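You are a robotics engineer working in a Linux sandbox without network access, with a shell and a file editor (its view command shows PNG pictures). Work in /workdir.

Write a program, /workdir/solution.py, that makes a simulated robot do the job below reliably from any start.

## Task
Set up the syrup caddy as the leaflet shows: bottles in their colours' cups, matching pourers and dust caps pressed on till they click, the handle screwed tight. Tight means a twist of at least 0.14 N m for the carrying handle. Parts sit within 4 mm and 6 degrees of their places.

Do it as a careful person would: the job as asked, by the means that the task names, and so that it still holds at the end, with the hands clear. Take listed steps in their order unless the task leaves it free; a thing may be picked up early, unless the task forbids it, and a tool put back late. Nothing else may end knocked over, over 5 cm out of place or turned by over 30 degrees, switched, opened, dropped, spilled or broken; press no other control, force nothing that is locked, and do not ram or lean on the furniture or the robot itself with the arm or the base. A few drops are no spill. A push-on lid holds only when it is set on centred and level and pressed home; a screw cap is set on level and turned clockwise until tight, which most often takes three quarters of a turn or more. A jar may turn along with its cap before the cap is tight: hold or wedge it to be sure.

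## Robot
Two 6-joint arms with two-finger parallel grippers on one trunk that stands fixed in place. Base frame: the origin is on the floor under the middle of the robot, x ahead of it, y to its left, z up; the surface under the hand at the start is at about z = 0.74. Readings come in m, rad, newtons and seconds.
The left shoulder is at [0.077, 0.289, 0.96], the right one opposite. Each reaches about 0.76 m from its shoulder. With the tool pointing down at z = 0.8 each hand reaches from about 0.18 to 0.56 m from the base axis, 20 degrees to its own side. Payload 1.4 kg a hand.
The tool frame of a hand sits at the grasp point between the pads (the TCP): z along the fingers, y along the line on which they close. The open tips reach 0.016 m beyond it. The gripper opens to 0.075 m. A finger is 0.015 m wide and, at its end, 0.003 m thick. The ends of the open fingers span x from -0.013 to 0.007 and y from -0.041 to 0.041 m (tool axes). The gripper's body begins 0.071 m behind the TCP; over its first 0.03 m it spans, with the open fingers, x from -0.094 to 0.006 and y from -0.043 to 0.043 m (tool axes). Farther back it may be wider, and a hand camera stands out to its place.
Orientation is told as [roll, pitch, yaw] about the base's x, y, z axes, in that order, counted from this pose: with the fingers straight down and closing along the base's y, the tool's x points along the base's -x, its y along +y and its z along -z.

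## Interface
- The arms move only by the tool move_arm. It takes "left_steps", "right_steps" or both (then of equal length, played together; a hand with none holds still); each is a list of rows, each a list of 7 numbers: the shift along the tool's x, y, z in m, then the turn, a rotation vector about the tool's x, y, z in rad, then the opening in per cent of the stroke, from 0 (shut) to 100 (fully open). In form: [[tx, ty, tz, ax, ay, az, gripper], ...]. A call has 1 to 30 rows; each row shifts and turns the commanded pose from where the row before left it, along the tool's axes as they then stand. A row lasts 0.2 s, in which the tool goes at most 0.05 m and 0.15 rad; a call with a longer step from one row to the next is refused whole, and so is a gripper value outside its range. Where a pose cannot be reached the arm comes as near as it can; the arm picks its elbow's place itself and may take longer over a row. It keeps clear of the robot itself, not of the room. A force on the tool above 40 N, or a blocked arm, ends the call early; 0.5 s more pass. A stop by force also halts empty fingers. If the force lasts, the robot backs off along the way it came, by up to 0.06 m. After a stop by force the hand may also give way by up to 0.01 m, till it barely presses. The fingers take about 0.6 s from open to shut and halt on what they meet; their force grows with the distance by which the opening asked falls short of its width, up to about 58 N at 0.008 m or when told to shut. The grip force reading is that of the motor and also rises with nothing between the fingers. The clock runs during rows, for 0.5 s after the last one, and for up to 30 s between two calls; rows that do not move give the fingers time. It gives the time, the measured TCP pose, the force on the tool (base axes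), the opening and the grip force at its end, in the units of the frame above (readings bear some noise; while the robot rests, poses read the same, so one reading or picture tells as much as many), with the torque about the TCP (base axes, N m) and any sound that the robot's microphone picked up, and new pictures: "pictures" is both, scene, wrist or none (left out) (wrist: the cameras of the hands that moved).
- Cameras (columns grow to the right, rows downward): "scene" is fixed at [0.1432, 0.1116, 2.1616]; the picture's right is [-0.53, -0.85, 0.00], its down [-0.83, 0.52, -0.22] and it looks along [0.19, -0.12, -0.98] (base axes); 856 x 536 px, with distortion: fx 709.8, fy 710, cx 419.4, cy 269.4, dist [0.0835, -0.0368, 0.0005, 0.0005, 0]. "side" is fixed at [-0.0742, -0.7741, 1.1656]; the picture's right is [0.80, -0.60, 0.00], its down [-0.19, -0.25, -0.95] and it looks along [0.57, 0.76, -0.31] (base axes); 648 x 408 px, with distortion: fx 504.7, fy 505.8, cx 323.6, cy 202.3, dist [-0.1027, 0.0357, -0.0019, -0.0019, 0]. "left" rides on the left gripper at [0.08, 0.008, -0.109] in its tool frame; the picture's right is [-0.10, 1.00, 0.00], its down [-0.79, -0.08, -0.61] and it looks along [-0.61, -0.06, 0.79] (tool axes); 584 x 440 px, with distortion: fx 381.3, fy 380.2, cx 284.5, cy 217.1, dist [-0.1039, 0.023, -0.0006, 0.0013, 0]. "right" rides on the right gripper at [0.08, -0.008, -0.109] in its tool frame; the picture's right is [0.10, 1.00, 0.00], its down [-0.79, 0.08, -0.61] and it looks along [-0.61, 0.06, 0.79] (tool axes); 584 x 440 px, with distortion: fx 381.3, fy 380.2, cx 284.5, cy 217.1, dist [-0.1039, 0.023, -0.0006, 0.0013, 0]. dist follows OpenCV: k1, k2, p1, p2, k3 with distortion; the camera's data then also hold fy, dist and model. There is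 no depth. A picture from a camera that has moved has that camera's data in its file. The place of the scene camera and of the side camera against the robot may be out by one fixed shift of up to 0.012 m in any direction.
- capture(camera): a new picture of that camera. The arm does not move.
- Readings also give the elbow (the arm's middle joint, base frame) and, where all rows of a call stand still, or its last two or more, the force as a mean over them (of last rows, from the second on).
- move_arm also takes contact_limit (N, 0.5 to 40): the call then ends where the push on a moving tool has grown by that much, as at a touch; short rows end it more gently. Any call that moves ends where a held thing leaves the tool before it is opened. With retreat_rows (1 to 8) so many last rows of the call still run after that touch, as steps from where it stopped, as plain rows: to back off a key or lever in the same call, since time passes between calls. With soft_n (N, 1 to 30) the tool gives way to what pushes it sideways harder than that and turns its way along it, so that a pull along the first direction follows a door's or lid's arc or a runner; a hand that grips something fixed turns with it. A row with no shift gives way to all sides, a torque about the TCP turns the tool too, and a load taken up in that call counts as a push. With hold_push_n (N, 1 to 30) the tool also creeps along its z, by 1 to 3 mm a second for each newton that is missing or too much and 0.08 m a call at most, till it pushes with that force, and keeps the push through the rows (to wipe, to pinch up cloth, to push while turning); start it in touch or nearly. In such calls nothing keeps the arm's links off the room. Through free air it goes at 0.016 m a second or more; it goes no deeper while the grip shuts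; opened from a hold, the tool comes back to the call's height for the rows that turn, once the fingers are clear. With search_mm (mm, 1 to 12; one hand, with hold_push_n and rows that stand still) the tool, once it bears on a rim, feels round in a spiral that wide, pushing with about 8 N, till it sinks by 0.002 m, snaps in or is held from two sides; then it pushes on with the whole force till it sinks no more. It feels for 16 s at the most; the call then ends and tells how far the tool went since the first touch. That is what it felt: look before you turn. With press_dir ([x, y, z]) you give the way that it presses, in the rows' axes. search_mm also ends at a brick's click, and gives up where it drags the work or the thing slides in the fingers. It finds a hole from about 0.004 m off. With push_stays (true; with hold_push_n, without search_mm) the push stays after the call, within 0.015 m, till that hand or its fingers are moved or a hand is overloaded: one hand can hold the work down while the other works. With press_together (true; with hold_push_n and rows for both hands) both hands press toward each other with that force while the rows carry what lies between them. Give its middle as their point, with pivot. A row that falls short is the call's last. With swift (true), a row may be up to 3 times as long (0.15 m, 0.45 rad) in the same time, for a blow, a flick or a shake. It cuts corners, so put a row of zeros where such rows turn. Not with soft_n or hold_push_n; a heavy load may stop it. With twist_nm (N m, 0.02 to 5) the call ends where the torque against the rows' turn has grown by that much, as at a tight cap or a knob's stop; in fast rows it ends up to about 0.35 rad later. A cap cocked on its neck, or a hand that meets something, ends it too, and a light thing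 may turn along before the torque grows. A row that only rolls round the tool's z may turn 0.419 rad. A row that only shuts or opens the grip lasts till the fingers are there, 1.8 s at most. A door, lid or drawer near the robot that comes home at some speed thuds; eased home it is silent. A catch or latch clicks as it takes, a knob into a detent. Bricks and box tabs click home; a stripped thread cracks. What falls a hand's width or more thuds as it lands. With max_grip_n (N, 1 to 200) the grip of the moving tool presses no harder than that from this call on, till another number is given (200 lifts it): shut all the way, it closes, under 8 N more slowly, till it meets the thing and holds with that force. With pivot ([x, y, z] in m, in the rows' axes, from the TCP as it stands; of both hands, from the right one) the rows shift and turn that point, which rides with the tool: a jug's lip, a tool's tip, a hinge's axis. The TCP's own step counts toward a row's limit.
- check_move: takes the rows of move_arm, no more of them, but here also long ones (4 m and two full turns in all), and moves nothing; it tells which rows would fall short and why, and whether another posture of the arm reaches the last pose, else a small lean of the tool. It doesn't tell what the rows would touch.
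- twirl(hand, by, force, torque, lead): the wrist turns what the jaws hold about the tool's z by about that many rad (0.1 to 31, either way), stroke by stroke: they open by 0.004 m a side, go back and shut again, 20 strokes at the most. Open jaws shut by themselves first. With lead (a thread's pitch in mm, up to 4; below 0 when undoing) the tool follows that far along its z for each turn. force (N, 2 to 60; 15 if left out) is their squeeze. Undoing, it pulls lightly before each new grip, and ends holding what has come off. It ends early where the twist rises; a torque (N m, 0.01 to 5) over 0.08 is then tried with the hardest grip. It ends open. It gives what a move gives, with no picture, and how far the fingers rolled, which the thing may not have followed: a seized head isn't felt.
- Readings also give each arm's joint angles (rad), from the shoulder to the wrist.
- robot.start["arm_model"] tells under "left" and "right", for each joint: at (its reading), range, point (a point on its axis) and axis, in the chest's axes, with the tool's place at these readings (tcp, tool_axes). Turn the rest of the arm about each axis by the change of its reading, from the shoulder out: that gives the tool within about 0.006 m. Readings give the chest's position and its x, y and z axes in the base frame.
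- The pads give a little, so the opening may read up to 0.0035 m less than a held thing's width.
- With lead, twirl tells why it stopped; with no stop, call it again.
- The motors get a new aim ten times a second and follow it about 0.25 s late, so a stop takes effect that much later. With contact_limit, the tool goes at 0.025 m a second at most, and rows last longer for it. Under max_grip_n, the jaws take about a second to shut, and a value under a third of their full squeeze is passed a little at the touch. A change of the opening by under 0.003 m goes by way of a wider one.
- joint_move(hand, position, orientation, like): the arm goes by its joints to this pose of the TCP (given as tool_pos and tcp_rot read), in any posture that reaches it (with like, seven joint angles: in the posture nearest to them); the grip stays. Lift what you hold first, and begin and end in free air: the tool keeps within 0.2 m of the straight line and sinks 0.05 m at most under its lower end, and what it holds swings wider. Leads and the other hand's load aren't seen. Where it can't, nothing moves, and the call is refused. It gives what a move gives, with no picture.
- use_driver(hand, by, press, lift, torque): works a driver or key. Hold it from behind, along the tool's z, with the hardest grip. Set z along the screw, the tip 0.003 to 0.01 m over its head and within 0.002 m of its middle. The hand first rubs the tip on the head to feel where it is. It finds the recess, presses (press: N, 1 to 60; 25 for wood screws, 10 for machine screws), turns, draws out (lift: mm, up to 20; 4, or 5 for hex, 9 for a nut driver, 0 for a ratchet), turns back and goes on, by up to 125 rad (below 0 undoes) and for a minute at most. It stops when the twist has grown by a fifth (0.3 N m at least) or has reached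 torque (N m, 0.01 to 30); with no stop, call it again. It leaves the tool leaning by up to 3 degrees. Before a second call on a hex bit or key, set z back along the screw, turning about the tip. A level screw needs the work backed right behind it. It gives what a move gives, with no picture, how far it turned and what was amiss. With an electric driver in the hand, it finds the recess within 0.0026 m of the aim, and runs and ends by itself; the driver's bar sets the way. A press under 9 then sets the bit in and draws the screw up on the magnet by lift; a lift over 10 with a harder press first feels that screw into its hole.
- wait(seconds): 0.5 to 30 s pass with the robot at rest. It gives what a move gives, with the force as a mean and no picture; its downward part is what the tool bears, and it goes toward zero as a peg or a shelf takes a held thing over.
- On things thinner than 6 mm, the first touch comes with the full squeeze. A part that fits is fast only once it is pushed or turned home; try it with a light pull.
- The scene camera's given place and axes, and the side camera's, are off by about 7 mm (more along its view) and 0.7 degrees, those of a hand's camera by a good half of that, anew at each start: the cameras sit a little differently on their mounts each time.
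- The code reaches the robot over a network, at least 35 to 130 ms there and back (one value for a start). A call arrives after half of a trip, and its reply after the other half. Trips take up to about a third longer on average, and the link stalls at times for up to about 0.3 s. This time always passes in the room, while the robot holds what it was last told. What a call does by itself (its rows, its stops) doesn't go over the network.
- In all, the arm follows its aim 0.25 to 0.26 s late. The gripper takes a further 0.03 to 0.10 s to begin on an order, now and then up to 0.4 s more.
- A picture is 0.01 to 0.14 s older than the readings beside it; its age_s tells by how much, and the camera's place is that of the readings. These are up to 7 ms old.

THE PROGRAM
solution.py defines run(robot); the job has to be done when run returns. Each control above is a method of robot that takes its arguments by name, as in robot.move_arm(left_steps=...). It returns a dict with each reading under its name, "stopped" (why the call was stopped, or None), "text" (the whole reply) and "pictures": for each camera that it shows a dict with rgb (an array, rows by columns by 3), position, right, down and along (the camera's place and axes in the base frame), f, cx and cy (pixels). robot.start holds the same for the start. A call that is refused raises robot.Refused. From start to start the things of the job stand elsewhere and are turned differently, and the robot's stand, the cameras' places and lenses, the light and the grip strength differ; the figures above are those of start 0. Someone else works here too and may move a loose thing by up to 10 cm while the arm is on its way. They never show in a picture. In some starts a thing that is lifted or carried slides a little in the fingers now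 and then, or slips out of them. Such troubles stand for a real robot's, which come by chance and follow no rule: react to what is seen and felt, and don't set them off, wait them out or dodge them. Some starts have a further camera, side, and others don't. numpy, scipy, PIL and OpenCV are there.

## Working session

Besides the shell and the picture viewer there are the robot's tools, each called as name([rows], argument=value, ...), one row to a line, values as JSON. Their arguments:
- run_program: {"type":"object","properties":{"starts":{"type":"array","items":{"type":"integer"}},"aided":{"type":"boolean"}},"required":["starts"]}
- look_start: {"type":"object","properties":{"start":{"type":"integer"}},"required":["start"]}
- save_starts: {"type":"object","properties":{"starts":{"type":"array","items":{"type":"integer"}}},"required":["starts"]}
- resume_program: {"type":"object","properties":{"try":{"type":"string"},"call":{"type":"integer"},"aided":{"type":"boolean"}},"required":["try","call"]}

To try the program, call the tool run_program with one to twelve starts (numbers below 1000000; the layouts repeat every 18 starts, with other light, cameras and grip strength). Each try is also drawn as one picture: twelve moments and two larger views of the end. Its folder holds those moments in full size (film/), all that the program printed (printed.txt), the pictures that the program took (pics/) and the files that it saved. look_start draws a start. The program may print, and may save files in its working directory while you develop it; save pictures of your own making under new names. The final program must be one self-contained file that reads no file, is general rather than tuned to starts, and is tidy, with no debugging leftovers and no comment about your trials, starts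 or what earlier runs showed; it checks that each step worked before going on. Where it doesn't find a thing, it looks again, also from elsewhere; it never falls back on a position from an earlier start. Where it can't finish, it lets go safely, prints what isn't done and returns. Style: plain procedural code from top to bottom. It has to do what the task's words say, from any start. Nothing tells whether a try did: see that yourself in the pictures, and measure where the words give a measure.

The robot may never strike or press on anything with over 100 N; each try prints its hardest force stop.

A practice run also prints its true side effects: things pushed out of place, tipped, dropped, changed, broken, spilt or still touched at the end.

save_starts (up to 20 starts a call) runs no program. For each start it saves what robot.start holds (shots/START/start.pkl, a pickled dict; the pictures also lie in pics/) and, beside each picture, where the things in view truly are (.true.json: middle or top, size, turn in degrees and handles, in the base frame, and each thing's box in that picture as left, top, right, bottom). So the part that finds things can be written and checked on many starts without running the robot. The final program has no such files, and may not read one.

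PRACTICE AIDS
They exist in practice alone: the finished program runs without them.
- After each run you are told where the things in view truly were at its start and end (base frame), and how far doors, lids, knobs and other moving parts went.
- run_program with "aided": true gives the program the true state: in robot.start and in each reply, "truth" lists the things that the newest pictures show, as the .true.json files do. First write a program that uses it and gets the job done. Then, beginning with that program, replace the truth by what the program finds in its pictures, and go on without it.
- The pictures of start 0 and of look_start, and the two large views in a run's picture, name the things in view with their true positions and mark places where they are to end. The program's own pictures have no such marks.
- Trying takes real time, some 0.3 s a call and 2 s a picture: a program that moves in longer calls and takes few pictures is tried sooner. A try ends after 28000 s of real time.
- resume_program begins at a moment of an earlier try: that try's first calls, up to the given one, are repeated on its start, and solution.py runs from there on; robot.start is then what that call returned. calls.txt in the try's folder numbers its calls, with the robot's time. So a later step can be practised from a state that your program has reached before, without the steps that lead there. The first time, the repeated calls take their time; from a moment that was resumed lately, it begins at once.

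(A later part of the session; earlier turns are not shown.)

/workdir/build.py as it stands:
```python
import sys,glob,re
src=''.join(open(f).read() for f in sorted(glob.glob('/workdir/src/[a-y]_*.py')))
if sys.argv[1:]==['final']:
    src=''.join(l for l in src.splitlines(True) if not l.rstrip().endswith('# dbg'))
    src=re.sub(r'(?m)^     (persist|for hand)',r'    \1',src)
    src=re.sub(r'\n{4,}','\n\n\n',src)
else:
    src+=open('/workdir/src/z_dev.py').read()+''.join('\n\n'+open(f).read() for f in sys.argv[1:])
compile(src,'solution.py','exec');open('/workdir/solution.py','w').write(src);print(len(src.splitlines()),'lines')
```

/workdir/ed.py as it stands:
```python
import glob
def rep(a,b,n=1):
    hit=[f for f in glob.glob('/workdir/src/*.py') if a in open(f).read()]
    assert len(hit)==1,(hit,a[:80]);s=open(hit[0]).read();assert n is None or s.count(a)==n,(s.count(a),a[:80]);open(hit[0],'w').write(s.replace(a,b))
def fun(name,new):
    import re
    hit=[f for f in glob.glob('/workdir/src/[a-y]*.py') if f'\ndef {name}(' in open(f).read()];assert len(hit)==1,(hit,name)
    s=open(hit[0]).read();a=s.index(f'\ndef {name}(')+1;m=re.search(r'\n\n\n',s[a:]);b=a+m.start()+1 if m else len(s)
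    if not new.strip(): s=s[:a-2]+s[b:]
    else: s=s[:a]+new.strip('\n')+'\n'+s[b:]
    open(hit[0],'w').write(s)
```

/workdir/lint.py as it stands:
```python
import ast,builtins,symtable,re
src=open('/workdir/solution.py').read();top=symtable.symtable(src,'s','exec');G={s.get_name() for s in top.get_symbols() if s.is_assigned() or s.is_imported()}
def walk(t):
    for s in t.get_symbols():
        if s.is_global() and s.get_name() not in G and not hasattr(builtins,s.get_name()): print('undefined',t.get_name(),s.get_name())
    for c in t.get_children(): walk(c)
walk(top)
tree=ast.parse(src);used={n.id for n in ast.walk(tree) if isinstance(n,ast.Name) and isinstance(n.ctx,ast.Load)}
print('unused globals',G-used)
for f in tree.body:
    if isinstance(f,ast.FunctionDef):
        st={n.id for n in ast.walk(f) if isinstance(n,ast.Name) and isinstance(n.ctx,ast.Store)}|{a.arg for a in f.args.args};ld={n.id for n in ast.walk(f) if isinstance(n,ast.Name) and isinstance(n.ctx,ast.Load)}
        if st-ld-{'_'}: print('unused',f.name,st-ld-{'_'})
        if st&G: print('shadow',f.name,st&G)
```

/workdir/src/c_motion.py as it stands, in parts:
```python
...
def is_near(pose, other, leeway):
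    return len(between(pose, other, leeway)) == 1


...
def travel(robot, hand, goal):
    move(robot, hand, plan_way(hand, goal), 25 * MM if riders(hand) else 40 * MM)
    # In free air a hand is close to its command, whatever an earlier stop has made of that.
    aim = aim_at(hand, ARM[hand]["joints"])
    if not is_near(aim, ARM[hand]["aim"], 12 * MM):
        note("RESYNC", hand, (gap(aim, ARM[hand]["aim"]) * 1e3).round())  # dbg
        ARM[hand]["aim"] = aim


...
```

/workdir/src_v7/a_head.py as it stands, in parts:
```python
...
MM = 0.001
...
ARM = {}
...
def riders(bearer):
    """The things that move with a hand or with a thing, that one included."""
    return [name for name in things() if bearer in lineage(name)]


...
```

```bash
cd /workdir && python3 - <<'EOF'
from ed import *
rep('''is_near(aim, ARM[hand]["aim"], 12 * MM)''','''is_near(aim, ARM[hand]["aim"], 15 * MM if riders(hand) else 8 * MM)''')
EOF
ls runs | cut -d_ -f1 | uniq -c | tr '\n' ' '; echo; grep -a "TROUBLE" runs/0[01]*_start*/notes.txt | grep -a "left the tool\|slipped\|shifted" | cut -c1-150; grep -a "" runs/021*/printed.txt | grep -a "Setback" | cut -c1-150
```

```text
      1 002       4 003       1 004       1 005       1 006       1 007       1 008       1 009       1 010       3 011      10 012       1 013      12 014      10 015       6 016      12 017       8 018       6 019       5 020      12 021       1 022       2 023       1 024       1 025       4 026       1 027       5 028       4 029 
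runs/011_start2/notes.txt:36 TROUBLE the yellow bottle has shifted in the fingers
runs/011_start2/notes.txt:41 TROUBLE the yellow bottle has shifted in the fingers
runs/011_start2/notes.txt:46 TROUBLE the yellow bottle has shifted in the fingers
runs/014_start13/notes.txt:229 TROUBLE the left arm stopped: stopped in row 7 (left hand): the held thing left the tool; the commanded pose is now the
runs/014_start14/notes.txt:849 TROUBLE the handle has shifted in the fingers
runs/014_start19/notes.txt:538 TROUBLE the right arm stopped: stopped in row 20 (right hand): the held thing left the tool; the commanded pose is now 
runs/015_start13/notes.txt:55 TROUBLE the yellow bottle has shifted in the fingers
runs/015_start13/notes.txt:64 TROUBLE the yellow bottle has shifted in the fingers
runs/015_start13/notes.txt:73 TROUBLE the yellow bottle has shifted in the fingers
runs/015_start13/notes.txt:82 TROUBLE the yellow bottle has shifted in the fingers
runs/015_start13/notes.txt:91 TROUBLE the yellow bottle has shifted in the fingers
runs/016_start10/notes.txt:443 TROUBLE the right arm stopped: stopped in row 12 (right hand): the held thing left the tool; the commanded pose is now 
runs/017_start30/notes.txt:136 TROUBLE the blue bottle has shifted in the fingers
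runs/017_start36/notes.txt:41 TROUBLE the right arm stopped: stopped in row 13 (right hand): the held thing left the tool; the commanded pose is now t
runs/019_start13/notes.txt:267 TROUBLE the red bottle has shifted in the fingers
runs/019_start7/notes.txt:458 TROUBLE the right arm stopped: stopped in row 9 (right hand): the held thing left the tool; the commanded pose is now th
runs/021_start46/printed.txt:Setback: the handle's stud won't go into the nut
runs/021_start46/printed.txt:Setback: the handle's stud won't go into the nut
runs/021_start55/printed.txt:Setback: the green bottle slipped out of the fingers
runs/021_start55/printed.txt:Setback: the left arm stopped: stopped in row 8 (left hand): the held thing left the tool; the commanded pose is now the 
runs/021_start55/printed.txt:Setback: there is no room to grip the green bottle where it lies
runs/021_start55/printed.txt:Setback: there is no room to grip the green bottle where it lies
runs/021_start55/printed.txt:Setback: there is no room to grip the green bottle where it lies
runs/021_start56/printed.txt:Setback: the red cup is not where it was
runs/021_start56/printed.txt:Setback: the right arm stopped: out of reach
```

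```bash
cd /workdir && df -h . | tail -1; du -sh runs; python3 build.py final && python3 lint.py; python3 build.py && python3 -c "import solution"; cat rq.sh
```

```text
/dev/vda        252G   15G   67G  18% /
13G	runs
1932 lines
unused globals {'run'}
shadow heading {'angle'}
shadow forward {'angle'}
shadow in_sight {'back'}
shadow clearance {'back'}
shadow short_of {'back'}
shadow lookout {'back'}
shadow calibrate {'back'}
shadow watch {'back'}
shadow is_handy {'angle'}
shadow laying_pose {'angle'}
shadow free_place {'angle'}
shadow twist {'angle'}
2059 lines
for d in runs/$1_start*; do echo -n "${d#runs/}: snaps $(grep -ac "heard: snap" $d/notes.txt) tips $(grep -ac 'tips True' $d/notes.txt) pull $(grep -a ' pull ' $d/notes.txt | tail -2 | tr -d '[]' | awk '{printf "%s/%s ", $3, $NF}') rematch: $(grep -a '   look ' $d/notes.txt | awk '{print $1}' | uniq -d | tr '\n' ' ') slides: $(grep -a '   slide ' $d/notes.txt | awk '$3>3.1{printf "%s:%s ",$1,$3}') stud $(grep -a 'RESULT stud' $d/notes.txt | tr -d '[]' | awk '{printf "%s ",$NF}') tight $(grep -a ' turn ' $d/notes.txt | tail -2 | tr -d '[]' | awk '{printf "%s:%s ",$3,$(NF-3)}') lack $(grep -a ' way ' $d/notes.txt | awk '$4>m{m=$4}END{print m}') room $(grep -a ' lean ' $d/notes.txt | grep -av bottle | tr -d ')' | awk 'BEGIN{m=99}$NF<m{m=$NF}END{print m}') hands $(grep -ac 'in hand' $d/notes.txt) $(grep -a 'thud\|crack' $d/notes.txt | cut -c1-40)"; echo; done
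```

run_program(starts=[57,58,59,60,61,62,63,64,65,66,67,68])

```text
start 57: the program ran to its end; ended at 1446 s after 1147 calls; force stops 0; side effects: none; picture: runs/030_start57/film.png
truly, at the start (base frame, m): syrup caddy base middle [0.616, 0.039, 0.762], turned -93.0 degrees; red syrup bottle middle [0.42, 0.274, 0.801], turned -78.0 degrees; green syrup bottle middle [0.618, 0.258, 0.801], turned -109.0 degrees; yellow syrup bottle middle [0.483, 0.435, 0.801], turned -101.0 degrees; blue syrup bottle middle [0.549, 0.25, 0.801], turned -100.0 degrees; purple syrup bottle middle [0.545, 0.351, 0.801], turned -82.0 degrees; red pourer middle [0.509, -0.258, 0.785], turned -95.0 degrees; red dust cap middle [0.45, -0.357, 0.782], turned -95.0 degrees; green pourer middle [0.5, -0.362, 0.785], turned -95.0 degrees; green dust cap middle [0.463, -0.202, 0.782], turned -95.0 degrees; yellow pourer middle [0.517, -0.154, 0.785], turned -95.0 degrees; yellow dust cap middle [0.454, -0.306, 0.782], turned -95.0 degrees; blue pourer middle [0.513, -0.206, 0.785], turned -95.0 degrees; blue dust cap middle [0.468, -0.15, 0.782], turned -95.0 degrees; purple pourer middle [0.504, -0.31, 0.785], turned -95.0 degrees; purple dust cap middle [0.459, -0.254, 0.782], turned -95.0 degrees
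truly, at the end (base frame, m): syrup caddy base middle [0.425, 0.001, 0.762], turned -91.0 degrees; red syrup bottle middle [0.357, 0.002, 0.823], turned -119.0 degrees; green syrup bottle middle [0.405, -0.063, 0.823], turned -122.0 degrees; yellow syrup bottle middle [0.481, -0.038, 0.823], turned -157.0 degrees; blue syrup bottle middle [0.481, 0.041, 0.823], turned -162.0 degrees; purple syrup bottle middle [0.406, 0.066, 0.823], turned -74.0 degrees; red pourer middle [0.357, 0.002, 0.899], turned -55.0 degrees; red dust cap middle [0.357, 0.002, 0.928], turned -39.0 degrees; green pourer middle [0.405, -0.063, 0.899], turned -51.0 degrees; green dust cap middle [0.405, -0.063, 0.928], turned -73.0 degrees; yellow pourer middle [0.481, -0.038, 0.899], turned -79.0 degrees; yellow dust cap middle [0.481, -0.038, 0.928], turned -62.0 degrees; blue pourer middle [0.481, 0.041, 0.899], turned -62.0 degrees; blue dust cap middle [0.481, 0.041, 0.928], turned -55.0 degrees; purple pourer middle [0.406, 0.066, 0.899], turned 7.0 degrees; purple dust cap middle [0.406, 0.066, 0.928], turned 12.0 degrees
The caddy is set up.

start 58: the program ran to its end; ended at 1479 s after 1131 calls; force stops 0; side effects: none; picture: runs/030_start58/film.png
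truly, at the start (base frame, m): syrup caddy base middle [0.591, 0.008, 0.762], turned -87.0 degrees; red syrup bottle middle [0.359, 0.161, 0.801], turned -80.0 degrees; green syrup bottle middle [0.643, 0.27, 0.801], turned -73.0 degrees; yellow syrup bottle middle [0.419, 0.333, 0.801], turned -98.0 degrees; blue syrup bottle middle [0.518, 0.214, 0.801], turned -68.0 degrees; purple syrup bottle middle [0.513, 0.306, 0.801], turned -87.0 degrees; red pourer middle [0.479, -0.283, 0.785], turned -67.0 degrees; red dust cap middle [0.473, -0.398, 0.782], turned -67.0 degrees; green pourer middle [0.519, -0.379, 0.785], turned -67.0 degrees; green dust cap middle [0.413, -0.254, 0.782], turned -67.0 degrees; yellow pourer middle [0.439, -0.187, 0.785], turned -67.0 degrees; yellow dust cap middle [0.453, -0.35, 0.782], turned -67.0 degrees; blue pourer middle [0.459, -0.235, 0.785], turned -67.0 degrees; blue dust cap middle [0.393, -0.206, 0.782], turned -67.0 degrees; purple pourer middle [0.499, -0.331, 0.785], turned -67.0 degrees; purple dust cap middle [0.433, -0.302, 0.782], turned -67.0 degrees
truly, at the end (base frame, m): syrup caddy base middle [0.421, -0.003, 0.762], turned -87.0 degrees; red syrup bottle middle [0.353, -0.007, 0.823], turned -104.0 degrees; green syrup bottle middle [0.405, -0.07, 0.823], turned -71.0 degrees; yellow syrup bottle middle [0.479, -0.041, 0.823], turned -143.0 degrees; blue syrup bottle middle [0.474, 0.039, 0.823], turned -114.0 degrees; purple syrup bottle middle [0.397, 0.06, 0.823], turned -71.0 degrees; red pourer middle [0.353, -0.007, 0.899], turned -28.0 degrees; red dust cap middle [0.353, -0.007, 0.928], turned -9.0 degrees; green pourer middle [0.405, -0.07, 0.899], turned 22.0 degrees; green dust cap middle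 [0.405, -0.07, 0.928], turned -42.0 degrees; yellow pourer middle [0.479, -0.041, 0.899], turned -50.0 degrees; yellow dust cap middle [0.479, -0.041, 0.928], turned -28.0 degrees; blue pourer middle [0.474, 0.039, 0.899], turned -41.0 degrees; blue dust cap middle [0.474, 0.039, 0.928], turned -44.0 degrees; purple pourer middle [0.397, 0.06, 0.899], turned 31.0 degrees; purple dust cap middle [0.397, 0.06, 0.928], turned 27.0 degrees
The caddy is set up.

start 59: the program ran to its end; ended at 1382 s after 1131 calls; force stops 0; side effects: none; picture: runs/030_start59/film.png
truly, at the start (base frame, m): syrup caddy base middle [0.542, 0.047, 0.762], turned -96.0 degrees; red syrup bottle middle [0.393, 0.229, 0.801], turned -104.0 degrees; green syrup bottle middle [0.648, 0.262, 0.801], turned -74.0 degrees; yellow syrup bottle middle [0.498, 0.463, 0.801], turned -76.0 degrees; blue syrup bottle middle [0.566, 0.218, 0.801], turned -73.0 degrees; purple syrup bottle middle [0.561, 0.347, 0.801], turned -118.0 degrees; red pourer middle [0.521, -0.279, 0.785], turned -99.0 degrees; red dust cap middle [0.455, -0.373, 0.782], turned -99.0 degrees; green pourer middle [0.504, -0.381, 0.785], turned -99.0 degrees; green dust cap middle [0.48, -0.219, 0.782], turned -99.0 degrees; yellow pourer middle [0.538, -0.176, 0.785], turned -99.0 degrees; yellow dust cap middle [0.463, -0.322, 0.782], turned -99.0 degrees; blue pourer middle [0.529, -0.227, 0.785], turned -99.0 degrees; blue dust cap middle [0.488, -0.168, 0.782], turned -99.0 degrees; purple pourer middle [0.512, -0.33, 0.785], turned -99.0 degrees; purple dust cap middle [0.471, -0.27, 0.782], turned -99.0 degrees
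truly, at the end (base frame, m): syrup caddy base middle [0.401, 0.002, 0.762], turned -92.0 degrees; red syrup bottle middle [0.334, 0.005, 0.823], turned -140.0 degrees; green syrup bottle middle [0.378, -0.061, 0.823], turned -114.0 degrees; yellow syrup bottle middle [0.455, -0.04, 0.823], turned -136.0 degrees; blue syrup bottle middle [0.457, 0.04, 0.823], turned -98.0 degrees; purple syrup bottle middle [0.382, 0.069, 0.823], turned -112.0 degrees; red pourer middle [0.334, 0.005, 0.899], turned -56.0 degrees; red dust cap middle [0.334, 0.005, 0.928], turned -80.0 degrees; green pourer middle [0.378, -0.061, 0.899], turned -54.0 degrees; green dust cap middle [0.378, -0.061, 0.928], turned -74.0 degrees; yellow pourer middle [0.455, -0.04, 0.899], turned -80.0 degrees; yellow dust cap middle [0.455, -0.04, 0.928], turned -64.0 degrees; blue pourer middle [0.457, 0.04, 0.899], turned -58.0 degrees; blue dust cap middle [0.457, 0.04, 0.928], turned -59.0 degrees; purple pourer middle [0.382, 0.069, 0.899], turned 10.0 degrees; purple dust cap middle [0.382, 0.069, 0.928], turned 10.0 degrees
The caddy is set up.

start 60: the program ran to its end; ended at 1394 s after 1161 calls; force stops 0; side effects: none; picture: runs/030_start60/film.png
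truly, at the start (base frame, m): syrup caddy base middle [0.575, -0.001, 0.762], turned -78.0 degrees; red syrup bottle middle [0.428, 0.204, 0.801], turned -107.0 degrees; green syrup bottle middle [0.631, 0.203, 0.801], turned -75.0 degrees; yellow syrup bottle middle [0.537, 0.318, 0.801], turned -78.0 degrees; blue syrup bottle middle [0.531, 0.204, 0.801], turned -103.0 degrees; purple syrup bottle middle [0.696, 0.305, 0.801], turned -64.0 degrees; red pourer middle [0.498, -0.282, 0.785], turned -65.0 degrees; red dust cap middle [0.495, -0.398, 0.782], turned -65.0 degrees; green pourer middle [0.541, -0.377, 0.785], turned -65.0 degrees; green dust cap middle [0.43, -0.256, 0.782], turned -65.0 degrees; yellow pourer middle [0.454, -0.188, 0.785], turned -65.0 degrees; yellow dust cap middle [0.474, -0.35, 0.782], turned -65.0 degrees; blue pourer middle [0.476, -0.235, 0.785], turned -65.0 degrees; blue dust cap middle [0.409, -0.208, 0.782], turned -65.0 degrees; purple pourer middle [0.519, -0.33, 0.785], turned -65.0 degrees; purple dust cap middle [0.452, -0.303, 0.782], turned -65.0 degrees
truly, at the end (base frame, m): syrup caddy base middle [0.41, -0.002, 0.762], turned -78.0 degrees; red syrup bottle middle [0.344, -0.017, 0.823], turned -141.0 degrees; green syrup bottle middle [0.404, -0.07, 0.823], turned -89.0 degrees; yellow syrup bottle middle [0.471, -0.03, 0.823], turned -118.0 degrees; blue syrup bottle middle [0.456, 0.049, 0.823], turned -131.0 degrees; purple syrup bottle middle [0.377, 0.056, 0.823], turned -108.0 degrees; red pourer middle [0.344, -0.017, 0.899], turned -26.0 degrees; red dust cap middle [0.344, -0.017, 0.928], turned -9.0 degrees; green pourer middle [0.404, -0.07, 0.899], turned 13.0 degrees; green dust cap middle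 [0.404, -0.07, 0.928], turned -40.0 degrees; yellow pourer middle [0.471, -0.03, 0.899], turned -47.0 degrees; yellow dust cap middle [0.471, -0.03, 0.928], turned -14.0 degrees; blue pourer middle [0.456, 0.049, 0.899], turned -38.0 degrees; blue dust cap middle [0.456, 0.049, 0.928], turned -40.0 degrees; purple pourer middle [0.377, 0.056, 0.899], turned 28.0 degrees; purple dust cap middle [0.377, 0.056, 0.928], turned 24.0 degrees
The caddy is set up.

start 61: the program ran to its end; ended at 1452 s after 1141 calls; force stops 0; side effects: none; picture: runs/030_start61/film.png
truly, at the start (base frame, m): syrup caddy base middle [0.535, 0.056, 0.762], turned -76.0 degrees; red syrup bottle middle [0.488, 0.299, 0.801], turned -95.0 degrees; green syrup bottle middle [0.643, 0.267, 0.801], turned -82.0 degrees; yellow syrup bottle middle [0.415, 0.434, 0.801], turned -60.0 degrees; blue syrup bottle middle [0.569, 0.296, 0.801], turned -119.0 degrees; purple syrup bottle middle [0.693, 0.372, 0.801], turned -76.0 degrees; red pourer middle [0.532, -0.255, 0.785], turned -85.0 degrees; red dust cap middle [0.492, -0.363, 0.782], turned -85.0 degrees; green pourer middle [0.542, -0.358, 0.785], turned -85.0 degrees; green dust cap middle [0.477, -0.208, 0.782], turned -85.0 degrees; yellow pourer middle [0.522, -0.151, 0.785], turned -85.0 degrees; yellow dust cap middle [0.487, -0.311, 0.782], turned -85.0 degrees; blue pourer middle [0.527, -0.203, 0.785], turned -85.0 degrees; blue dust cap middle [0.473, -0.156, 0.782], turned -85.0 degrees; purple pourer middle [0.537, -0.307, 0.785], turned -85.0 degrees; purple dust cap middle [0.482, -0.259, 0.782], turned -85.0 degrees
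truly, at the end (base frame, m): syrup caddy base middle [0.419, 0.007, 0.762], turned -74.0 degrees; red syrup bottle middle [0.354, -0.011, 0.823], turned -143.0 degrees; green syrup bottle middle [0.419, -0.062, 0.823], turned -59.0 degrees; yellow syrup bottle middle [0.484, -0.017, 0.823], turned -118.0 degrees; blue syrup bottle middle [0.461, 0.059, 0.823], turned -137.0 degrees; purple syrup bottle middle [0.382, 0.064, 0.823], turned -119.0 degrees; red pourer middle [0.354, -0.011, 0.899], turned -45.0 degrees; red dust cap middle [0.354, -0.011, 0.928], turned -32.0 degrees; green pourer middle [0.419, -0.062, 0.899], turned -47.0 degrees; green dust cap middle [0.419, -0.062, 0.928], turned -63.0 degrees; yellow pourer middle [0.484, -0.017, 0.899], turned -69.0 degrees; yellow dust cap middle [0.484, -0.017, 0.928], turned -49.0 degrees; blue pourer middle [0.461, 0.059, 0.899], turned -56.0 degrees; blue dust cap middle [0.461, 0.059, 0.928], turned -55.0 degrees; purple pourer middle [0.382, 0.064, 0.899], turned 27.0 degrees; purple dust cap middle [0.382, 0.064, 0.928], turned 19.0 degrees
The caddy is set up.

start 62: the program ran to its end; ended at 1393 s after 1152 calls; force stops 0; side effects: none; picture: runs/030_start62/film.png
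truly, at the start (base frame, m): syrup caddy base middle [0.59, 0.055, 0.762], turned -105.0 degrees; red syrup bottle middle [0.408, 0.333, 0.801], turned -97.0 degrees; green syrup bottle middle [0.682, 0.254, 0.801], turned -79.0 degrees; yellow syrup bottle middle [0.484, 0.374, 0.801], turned -55.0 degrees; blue syrup bottle middle [0.377, 0.191, 0.801], turned -95.0 degrees; purple syrup bottle middle [0.578, 0.281, 0.801], turned -52.0 degrees; red pourer middle [0.558, -0.249, 0.785], turned -87.0 degrees; red dust cap middle [0.513, -0.356, 0.782], turned -87.0 degrees; green pourer middle [0.563, -0.353, 0.785], turned -87.0 degrees; green dust cap middle [0.505, -0.2, 0.782], turned -87.0 degrees; yellow pourer middle [0.552, -0.145, 0.785], turned -87.0 degrees; yellow dust cap middle [0.51, -0.304, 0.782], turned -87.0 degrees; blue pourer middle [0.555, -0.197, 0.785], turned -87.0 degrees; blue dust cap middle [0.503, -0.148, 0.782], turned -87.0 degrees; purple pourer middle [0.56, -0.301, 0.785], turned -87.0 degrees; purple dust cap middle [0.508, -0.252, 0.782], turned -87.0 degrees
truly, at the end (base frame, m): syrup caddy base middle [0.405, 0.001, 0.762], turned -105.0 degrees; red syrup bottle middle [0.339, 0.018, 0.823], turned -148.0 degrees; green syrup bottle middle [0.369, -0.056, 0.823], turned -140.0 degrees; yellow syrup bottle middle [0.449, -0.053, 0.823], turned -107.0 degrees; blue syrup bottle middle [0.468, 0.023, 0.823], turned -116.0 degrees; purple syrup bottle middle [0.404, 0.07, 0.823], turned -83.0 degrees; red pourer middle [0.339, 0.018, 0.899], turned -48.0 degrees; red dust cap middle [0.339, 0.018, 0.928], turned -33.0 degrees; green pourer middle [0.369, -0.056, 0.899], turned -49.0 degrees; green dust cap middle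 [0.369, -0.056, 0.928], turned -62.0 degrees; yellow pourer middle [0.449, -0.053, 0.899], turned -72.0 degrees; yellow dust cap middle [0.449, -0.053, 0.928], turned -55.0 degrees; blue pourer middle [0.468, 0.023, 0.899], turned -62.0 degrees; blue dust cap middle [0.468, 0.023, 0.928], turned -62.0 degrees; purple pourer middle [0.404, 0.07, 0.899], turned -28.0 degrees; purple dust cap middle [0.404, 0.07, 0.928], turned -35.0 degrees
Setback: the red cup is not where it was
The caddy is set up.

start 63: the program ran to its end; ended at 1417 s after 1138 calls; force stops 0; side effects: none; picture: runs/030_start63/film.png
truly, at the start (base frame, m): syrup caddy base middle [0.585, 0.061, 0.762], turned -87.0 degrees; red syrup bottle middle [0.368, 0.307, 0.801], turned -106.0 degrees; green syrup bottle middle [0.623, 0.252, 0.801], turned -103.0 degrees; yellow syrup bottle middle [0.446, 0.462, 0.801], turned -73.0 degrees; blue syrup bottle middle [0.392, 0.146, 0.801], turned -113.0 degrees; purple syrup bottle middle [0.488, 0.295, 0.801], turned -68.0 degrees; red pourer middle [0.537, -0.27, 0.785], turned -66.0 degrees; red dust cap middle [0.532, -0.385, 0.782], turned -66.0 degrees; green pourer middle [0.578, -0.365, 0.785], turned -66.0 degrees; green dust cap middle [0.47, -0.242, 0.782], turned -66.0 degrees; yellow pourer middle [0.495, -0.175, 0.785], turned -66.0 degrees; yellow dust cap middle [0.512, -0.338, 0.782], turned -66.0 degrees; blue pourer middle [0.516, -0.222, 0.785], turned -66.0 degrees; blue dust cap middle [0.449, -0.195, 0.782], turned -66.0 degrees; purple pourer middle [0.557, -0.318, 0.785], turned -66.0 degrees; purple dust cap middle [0.491, -0.29, 0.782], turned -66.0 degrees
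truly, at the end (base frame, m): syrup caddy base middle [0.413, -0.003, 0.762], turned -87.0 degrees; red syrup bottle middle [0.346, -0.006, 0.823], turned -154.0 degrees; green syrup bottle middle [0.396, -0.069, 0.823], turned -133.0 degrees; yellow syrup bottle middle [0.471, -0.04, 0.823], turned -136.0 degrees; blue syrup bottle middle [0.465, 0.038, 0.823], turned -120.0 degrees; purple syrup bottle middle [0.39, 0.06, 0.823], turned -50.0 degrees; red pourer middle [0.346, -0.006, 0.899], turned -25.0 degrees; red dust cap middle [0.346, -0.006, 0.928], turned -8.0 degrees; green pourer middle [0.396, -0.069, 0.899], turned 18.0 degrees; green dust cap middle [0.396, -0.069, 0.928], turned -41.0 degrees; yellow pourer middle [0.471, -0.04, 0.899], turned -48.0 degrees; yellow dust cap middle [0.471, -0.04, 0.928], turned -29.0 degrees; blue pourer middle [0.465, 0.038, 0.899], turned -41.0 degrees; blue dust cap middle [0.465, 0.038, 0.928], turned -42.0 degrees; purple pourer middle [0.39, 0.06, 0.899], turned 31.0 degrees; purple dust cap middle [0.39, 0.06, 0.928], turned 28.0 degrees
The caddy is set up.

start 64: the program ran to its end; ended at 1398 s after 1132 calls; force stops 0; side effects: none; picture: runs/030_start64/film.png
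truly, at the start (base frame, m): syrup caddy base middle [0.607, 0.034, 0.762], turned -123.0 degrees; red syrup bottle middle [0.355, 0.239, 0.801], turned -85.0 degrees; green syrup bottle middle [0.685, 0.231, 0.801], turned -82.0 degrees; yellow syrup bottle middle [0.528, 0.293, 0.801], turned -81.0 degrees; blue syrup bottle middle [0.396, 0.161, 0.801], turned -64.0 degrees; purple syrup bottle middle [0.627, 0.42, 0.801], turned -98.0 degrees; red pourer middle [0.521, -0.278, 0.785], turned -99.0 degrees; red dust cap middle [0.456, -0.373, 0.782], turned -99.0 degrees; green pourer middle [0.505, -0.381, 0.785], turned -99.0 degrees; green dust cap middle [0.48, -0.219, 0.782], turned -99.0 degrees; yellow pourer middle [0.537, -0.175, 0.785], turned -99.0 degrees; yellow dust cap middle [0.464, -0.322, 0.782], turned -99.0 degrees; blue pourer middle [0.529, -0.227, 0.785], turned -99.0 degrees; blue dust cap middle [0.488, -0.168, 0.782], turned -99.0 degrees; purple pourer middle [0.513, -0.329, 0.785], turned -99.0 degrees; purple dust cap middle [0.472, -0.27, 0.782], turned -99.0 degrees
truly, at the end (base frame, m): syrup caddy base middle [0.419, -0.001, 0.762], turned -132.0 degrees; red syrup bottle middle [0.369, 0.044, 0.823], turned -113.0 degrees; green syrup bottle middle [0.361, -0.035, 0.823], turned -124.0 degrees; yellow syrup bottle middle [0.434, -0.068, 0.823], turned -170.0 degrees; blue syrup bottle middle [0.487, -0.008, 0.823], turned -78.0 degrees; purple syrup bottle middle [0.448, 0.061, 0.823], turned -142.0 degrees; red pourer middle [0.369, 0.044, 0.899], turned 6.0 degrees; red dust cap middle [0.369, 0.044, 0.928], turned -27.0 degrees; green pourer middle [0.361, -0.035, 0.899], turned -46.0 degrees; green dust cap middle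 [0.361, -0.035, 0.928], turned -68.0 degrees; yellow pourer middle [0.434, -0.068, 0.899], turned -80.0 degrees; yellow dust cap middle [0.434, -0.068, 0.928], turned -63.0 degrees; blue pourer middle [0.487, -0.008, 0.899], turned -63.0 degrees; blue dust cap middle [0.487, -0.008, 0.928], turned -59.0 degrees; purple pourer middle [0.448, 0.061, 0.899], turned -53.0 degrees; purple dust cap middle [0.448, 0.061, 0.928], turned -53.0 degrees
The caddy is set up.

start 65: the program ran to its end; ended at 1511 s after 1176 calls; force stops 0; side effects: none; picture: runs/030_start65/film.png
truly, at the start (base frame, m): syrup caddy base middle [0.632, -0.091, 0.762], turned -80.0 degrees; red syrup bottle middle [0.497, 0.208, 0.801], turned -116.0 degrees; green syrup bottle middle [0.638, 0.154, 0.801], turned -70.0 degrees; yellow syrup bottle middle [0.525, 0.31, 0.801], turned -51.0 degrees; blue syrup bottle middle [0.467, 0.023, 0.801], turned -105.0 degrees; purple syrup bottle middle [0.679, 0.246, 0.801], turned -96.0 degrees; red pourer middle [0.486, -0.38, 0.785], turned -101.0 degrees; red dust cap middle [0.417, -0.472, 0.782], turned -101.0 degrees; green pourer middle [0.466, -0.482, 0.785], turned -101.0 degrees; green dust cap middle [0.447, -0.319, 0.782], turned -101.0 degrees; yellow pourer middle [0.506, -0.278, 0.785], turned -101.0 degrees; yellow dust cap middle [0.427, -0.421, 0.782], turned -101.0 degrees; blue pourer middle [0.496, -0.329, 0.785], turned -101.0 degrees; blue dust cap middle [0.457, -0.268, 0.782], turned -101.0 degrees; purple pourer middle [0.476, -0.431, 0.785], turned -101.0 degrees; purple dust cap middle [0.437, -0.37, 0.782], turned -101.0 degrees
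truly, at the end (base frame, m): syrup caddy base middle [0.414, -0.004, 0.762], turned -84.0 degrees; red syrup bottle middle [0.347, -0.01, 0.823], turned -154.0 degrees; green syrup bottle middle [0.401, -0.071, 0.823], turned -104.0 degrees; yellow syrup bottle middle [0.474, -0.038, 0.823], turned -90.0 degrees; blue syrup bottle middle [0.464, 0.041, 0.823], turned -113.0 degrees; purple syrup bottle middle [0.388, 0.058, 0.823], turned -146.0 degrees; red pourer middle [0.347, -0.01, 0.899], turned -49.0 degrees; red dust cap middle [0.347, -0.01, 0.928], turned -32.0 degrees; green pourer middle [0.401, -0.071, 0.899], turned -48.0 degrees; green dust cap middle [0.401, -0.071, 0.928], turned -65.0 degrees; yellow pourer middle [0.474, -0.038, 0.899], turned -72.0 degrees; yellow dust cap middle [0.474, -0.038, 0.928], turned -51.0 degrees; blue pourer middle [0.464, 0.041, 0.899], turned -60.0 degrees; blue dust cap middle [0.464, 0.041, 0.928], turned -60.0 degrees; purple pourer middle [0.388, 0.058, 0.899], turned 25.0 degrees; purple dust cap middle [0.388, 0.058, 0.928], turned 16.0 degrees
The caddy is set up.

start 66: the program ran to its end; ended at 1412 s after 1152 calls; force stops 0; side effects: none; picture: runs/030_start66/film.png
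truly, at the start (base frame, m): syrup caddy base middle [0.544, -0.024, 0.762], turned -84.0 degrees; red syrup bottle middle [0.386, 0.162, 0.801], turned -123.0 degrees; green syrup bottle middle [0.65, 0.227, 0.801], turned -99.0 degrees; yellow syrup bottle middle [0.527, 0.359, 0.801], turned -85.0 degrees; blue syrup bottle middle [0.471, 0.144, 0.801], turned -103.0 degrees; purple syrup bottle middle [0.577, 0.263, 0.801], turned -98.0 degrees; red pourer middle [0.439, -0.318, 0.785], turned -85.0 degrees; red dust cap middle [0.399, -0.426, 0.782], turned -85.0 degrees; green pourer middle [0.449, -0.421, 0.785], turned -85.0 degrees; green dust cap middle [0.385, -0.271, 0.782], turned -85.0 degrees; yellow pourer middle [0.43, -0.214, 0.785], turned -85.0 degrees; yellow dust cap middle [0.394, -0.374, 0.782], turned -85.0 degrees; blue pourer middle [0.434, -0.266, 0.785], turned -85.0 degrees; blue dust cap middle [0.38, -0.219, 0.782], turned -85.0 degrees; purple pourer middle [0.444, -0.37, 0.785], turned -85.0 degrees; purple dust cap middle [0.39, -0.322, 0.782], turned -85.0 degrees
truly, at the end (base frame, m): syrup caddy base middle [0.417, -0.002, 0.762], turned -84.0 degrees; red syrup bottle middle [0.35, -0.008, 0.823], turned -148.0 degrees; green syrup bottle middle [0.404, -0.068, 0.823], turned -120.0 degrees; yellow syrup bottle middle [0.476, -0.035, 0.823], turned -131.0 degrees; blue syrup bottle middle [0.468, 0.044, 0.823], turned -132.0 degrees; purple syrup bottle middle [0.389, 0.06, 0.823], turned -155.0 degrees; red pourer middle [0.35, -0.008, 0.899], turned -36.0 degrees; red dust cap middle [0.35, -0.008, 0.928], turned -13.0 degrees; green pourer middle [0.404, -0.068, 0.899], turned 20.0 degrees; green dust cap middle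 [0.404, -0.068, 0.928], turned -56.0 degrees; yellow pourer middle [0.476, -0.035, 0.899], turned -67.0 degrees; yellow dust cap middle [0.476, -0.035, 0.928], turned -52.0 degrees; blue pourer middle [0.468, 0.044, 0.899], turned -50.0 degrees; blue dust cap middle [0.468, 0.044, 0.928], turned -59.0 degrees; purple pourer middle [0.389, 0.06, 0.899], turned 28.0 degrees; purple dust cap middle [0.389, 0.06, 0.928], turned 26.0 degrees
The caddy is set up.

start 67: the program ran to its end; ended at 1396 s after 1149 calls; force stops 0; side effects: none; picture: runs/030_start67/film.png
truly, at the start (base frame, m): syrup caddy base middle [0.585, 0.06, 0.762], turned -101.0 degrees; red syrup bottle middle [0.494, 0.316, 0.801], turned -53.0 degrees; green syrup bottle middle [0.609, 0.296, 0.801], turned -64.0 degrees; yellow syrup bottle middle [0.448, 0.47, 0.801], turned -81.0 degrees; blue syrup bottle middle [0.513, 0.23, 0.801], turned -79.0 degrees; purple syrup bottle middle [0.552, 0.413, 0.801], turned -65.0 degrees; red pourer middle [0.563, -0.285, 0.785], turned -107.0 degrees; red dust cap middle [0.485, -0.37, 0.782], turned -107.0 degrees; green pourer middle [0.533, -0.384, 0.785], turned -107.0 degrees; green dust cap middle [0.531, -0.22, 0.782], turned -107.0 degrees; yellow pourer middle [0.594, -0.185, 0.785], turned -107.0 degrees; yellow dust cap middle [0.5, -0.32, 0.782], turned -107.0 degrees; blue pourer middle [0.578, -0.235, 0.785], turned -107.0 degrees; blue dust cap middle [0.546, -0.171, 0.782], turned -107.0 degrees; purple pourer middle [0.548, -0.335, 0.785], turned -107.0 degrees; purple dust cap middle [0.515, -0.27, 0.782], turned -107.0 degrees
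truly, at the end (base frame, m): syrup caddy base middle [0.419, 0.001, 0.762], turned -101.0 degrees; red syrup bottle middle [0.353, 0.014, 0.823], turned -101.0 degrees; green syrup bottle middle [0.388, -0.059, 0.823], turned -106.0 degrees; yellow syrup bottle middle [0.466, -0.048, 0.823], turned -147.0 degrees; blue syrup bottle middle [0.481, 0.028, 0.823], turned -128.0 degrees; purple syrup bottle middle [0.411, 0.069, 0.823], turned -113.0 degrees; red pourer middle [0.353, 0.014, 0.899], turned -61.0 degrees; red dust cap middle [0.353, 0.014, 0.928], turned -81.0 degrees; green pourer middle [0.388, -0.059, 0.899], turned -62.0 degrees; green dust cap middle [0.388, -0.059, 0.928], turned -80.0 degrees; yellow pourer middle [0.466, -0.048, 0.899], turned -87.0 degrees; yellow dust cap middle [0.466, -0.048, 0.928], turned -66.0 degrees; blue pourer middle [0.481, 0.028, 0.899], turned -60.0 degrees; blue dust cap middle [0.481, 0.028, 0.928], turned -60.0 degrees; purple pourer middle [0.411, 0.069, 0.899], turned 4.0 degrees; purple dust cap middle [0.411, 0.069, 0.928], turned -46.0 degrees
The caddy is set up.

start 68: the program ran to its end; ended at 1378 s after 1134 calls; force stops 0; side effects: none; picture: runs/030_start68/film.png
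truly, at the start (base frame, m): syrup caddy base middle [0.631, -0.006, 0.762], turned -97.0 degrees; red syrup bottle middle [0.402, 0.191, 0.801], turned -69.0 degrees; green syrup bottle middle [0.572, 0.259, 0.801], turned -77.0 degrees; yellow syrup bottle middle [0.57, 0.42, 0.801], turned -74.0 degrees; blue syrup bottle middle [0.507, 0.171, 0.801], turned -72.0 degrees; purple syrup bottle middle [0.694, 0.291, 0.801], turned -96.0 degrees; red pourer middle [0.49, -0.282, 0.785], turned -70.0 degrees; red dust cap middle [0.477, -0.397, 0.782], turned -70.0 degrees; green pourer middle [0.525, -0.38, 0.785], turned -70.0 degrees; green dust cap middle [0.425, -0.25, 0.782], turned -70.0 degrees; yellow pourer middle [0.455, -0.184, 0.785], turned -70.0 degrees; yellow dust cap middle [0.46, -0.348, 0.782], turned -70.0 degrees; blue pourer middle [0.472, -0.233, 0.785], turned -70.0 degrees; blue dust cap middle [0.408, -0.201, 0.782], turned -70.0 degrees; purple pourer middle [0.507, -0.331, 0.785], turned -70.0 degrees; purple dust cap middle [0.443, -0.299, 0.782], turned -70.0 degrees
truly, at the end (base frame, m): syrup caddy base middle [0.419, 0.001, 0.762], turned -95.0 degrees; red syrup bottle middle [0.353, 0.007, 0.823], turned -92.0 degrees; green syrup bottle middle [0.393, -0.061, 0.823], turned -115.0 degrees; yellow syrup bottle middle [0.471, -0.043, 0.823], turned -127.0 degrees; blue syrup bottle middle [0.478, 0.036, 0.823], turned -95.0 degrees; purple syrup bottle middle [0.405, 0.067, 0.823], turned -133.0 degrees; red pourer middle [0.353, 0.007, 0.899], turned -27.0 degrees; red dust cap middle [0.353, 0.007, 0.928], turned -9.0 degrees; green pourer middle [0.393, -0.061, 0.899], turned 28.0 degrees; green dust cap middle [0.393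, -0.061, 0.928], turned -42.0 degrees; yellow pourer middle [0.471, -0.043, 0.899], turned -54.0 degrees; yellow dust cap middle [0.471, -0.043, 0.928], turned -31.0 degrees; blue pourer middle [0.478, 0.036, 0.899], turned -45.0 degrees; blue dust cap middle [0.478, 0.036, 0.928], turned -48.0 degrees; purple pourer middle [0.405, 0.067, 0.899], turned 29.0 degrees; purple dust cap middle [0.405, 0.067, 0.928], turned -35.0 degrees
The caddy is set up.
```

```bash
cd /workdir; cp -r src src_v8; bash rq.sh 030; grep -a RESYNC runs/030*/notes.txt; ls runs/030_start57/film | tail -4; python3 - <<'EOF'
import cv2,glob,numpy as np
ims=[]
for d in sorted(glob.glob('/workdir/runs/030_start*')):
    im=cv2.imread(d+'/film.png');print(im.shape,end=' ')
EOF
```

```text
030_start57: snaps 10 tips 2 pull 4.0/-7.8 4.3/-9.4  rematch:  slides:  stud 4.2  tight 1432:0.58 1440:0.68  lack 0.15 room 2 hands 49 
030_start58: snaps 10 tips 2 pull 2.0/-8. 2.5/-10.5  rematch:  slides:  stud 5.3  tight 1440:0.47 1448:0.54  lack 0.04 room -1 hands 49 
030_start59: snaps 10 tips 2 pull 1.3/-4.4 1.5/-10.7  rematch:  slides:  stud 5.5  tight 1440:0.59 1448:0.58  lack 0.38 room 5 hands 49 
030_start60: snaps 10 tips 2 pull 1.5/-7.1 1.9/-9.6  rematch:  slides:  stud 2.6  tight 1448:0.54 1456:0.63  lack 0.04 room 1 hands 49 
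030_start61: snaps 10 tips 2 pull 2.0/-6.7 2.4/-9.4  rematch:  slides:  stud 5.4  tight 1448:0.6 1456:0.39  lack 0.12 room 3 hands 49 
030_start62: snaps 10 tips 2 pull 1.8/-7.1 2.4/-9.7  rematch: 30  slides:  stud 4.4  tight 1448:0.49 1456:0.54  lack  room 8 hands 49 
030_start63: snaps 10 tips 2 pull 2.9/-7.5 3.3/-14.5  rematch:  slides:  stud 2.6  tight 1432:0.49 1440:0.46  lack 0.04 room 4 hands 49 
030_start64: snaps 10 tips 2 pull 1.0/-4.4 1.5/-9.  rematch:  slides:  stud 4.6  tight 1440:0.59 1448:0.62  lack 0.34 room 8 hands 49 
030_start65: snaps 10 tips 2 pull 1.9/-6.4 2.2/-15.2  rematch:  slides: 39:12.0  stud 4.8  tight 1448:0.35 1456:0.64  lack 0.06 room 0 hands 50 
030_start66: snaps 10 tips 2 pull 2.0/-7.7 2.3/-10.4  rematch:  slides:  stud 4.9  tight 1440:0.49 1448:0.57  lack 0.1 room 1 hands 49 
030_start67: snaps 10 tips 2 pull 3.1/-5.1 4.0/-9.4  rematch:  slides: 66:7.5  stud 4.1  tight 1432:0.45 1440:0.41  lack 0.38 room 7 hands 49 
030_start68: snaps 10 tips 2 pull 2.5/-7.8 3.2/-13.8  rematch:  slides:  stud 3.9  tight 1448:0.35 1456:0.62  lack 0.05 room 5 hands 49 
runs/030_start60/notes.txt:1161 RESYNC right [-9. -4. -6. 10. -2. -6.]
runs/030_start62/notes.txt:1152 RESYNC right [ -9.   0.   1.   2.   2. -11.]
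08_778s.png
09_958s.png
10_1178s.png
11_1446s.png
(1000, 1280, 3) (1000, 1280, 3) (1000, 1280, 3) (1000, 1280, 3) (1000, 1280, 3) (1000, 1280, 3) (1000, 1280, 3) (1000, 1280, 3) (1000, 1280, 3) (1000, 1280, 3) (1000, 1280, 3) (1000, 1280, 3) 
```

View /workdir/runs/030_start62/film.png

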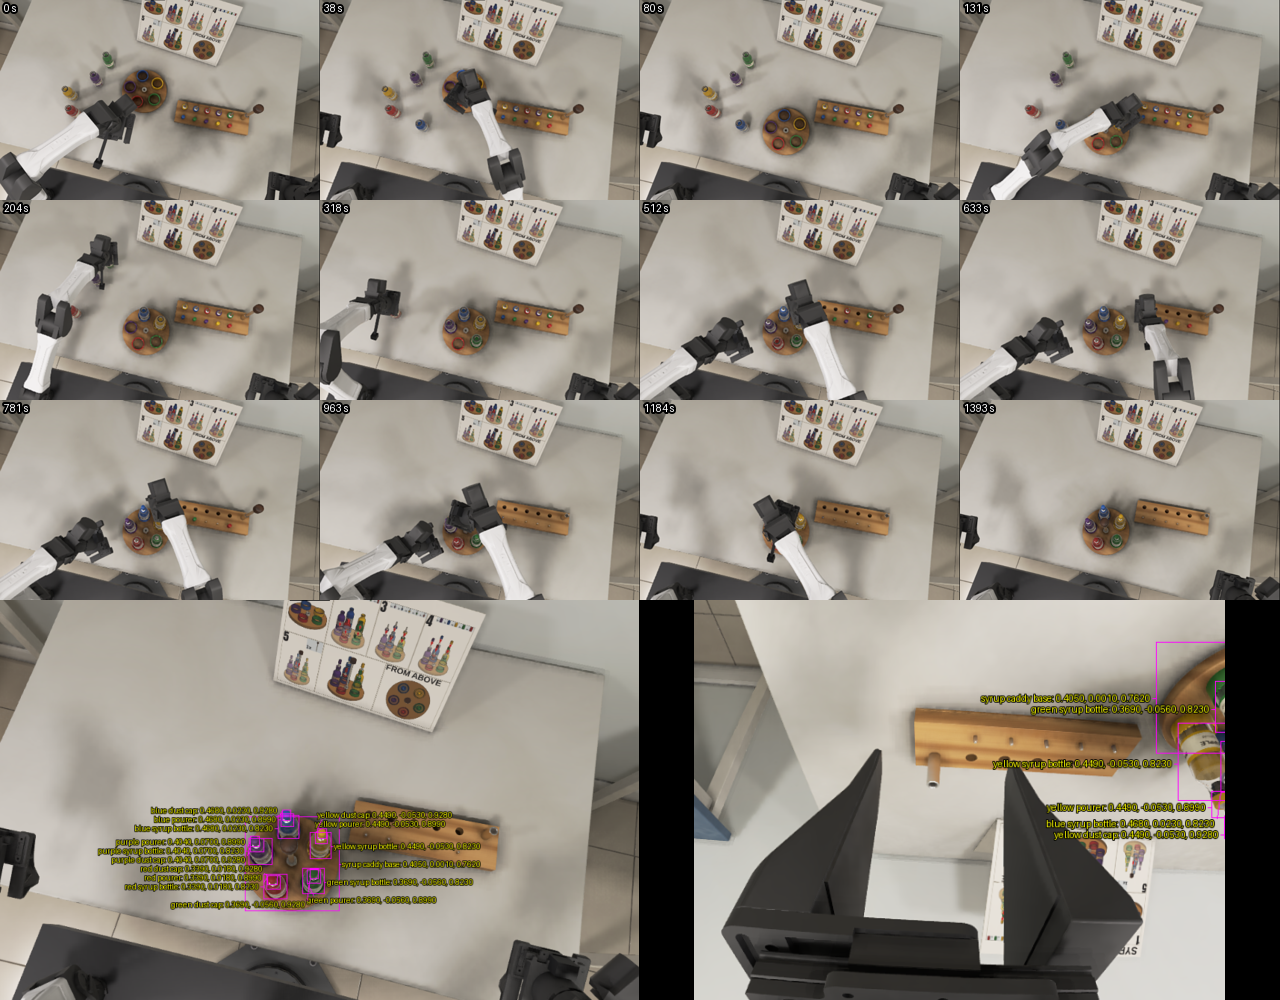

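```bash
cd /workdir && python3 build.py exp8.py && python3 -c "import solution"
```

```text
2134 lines
```

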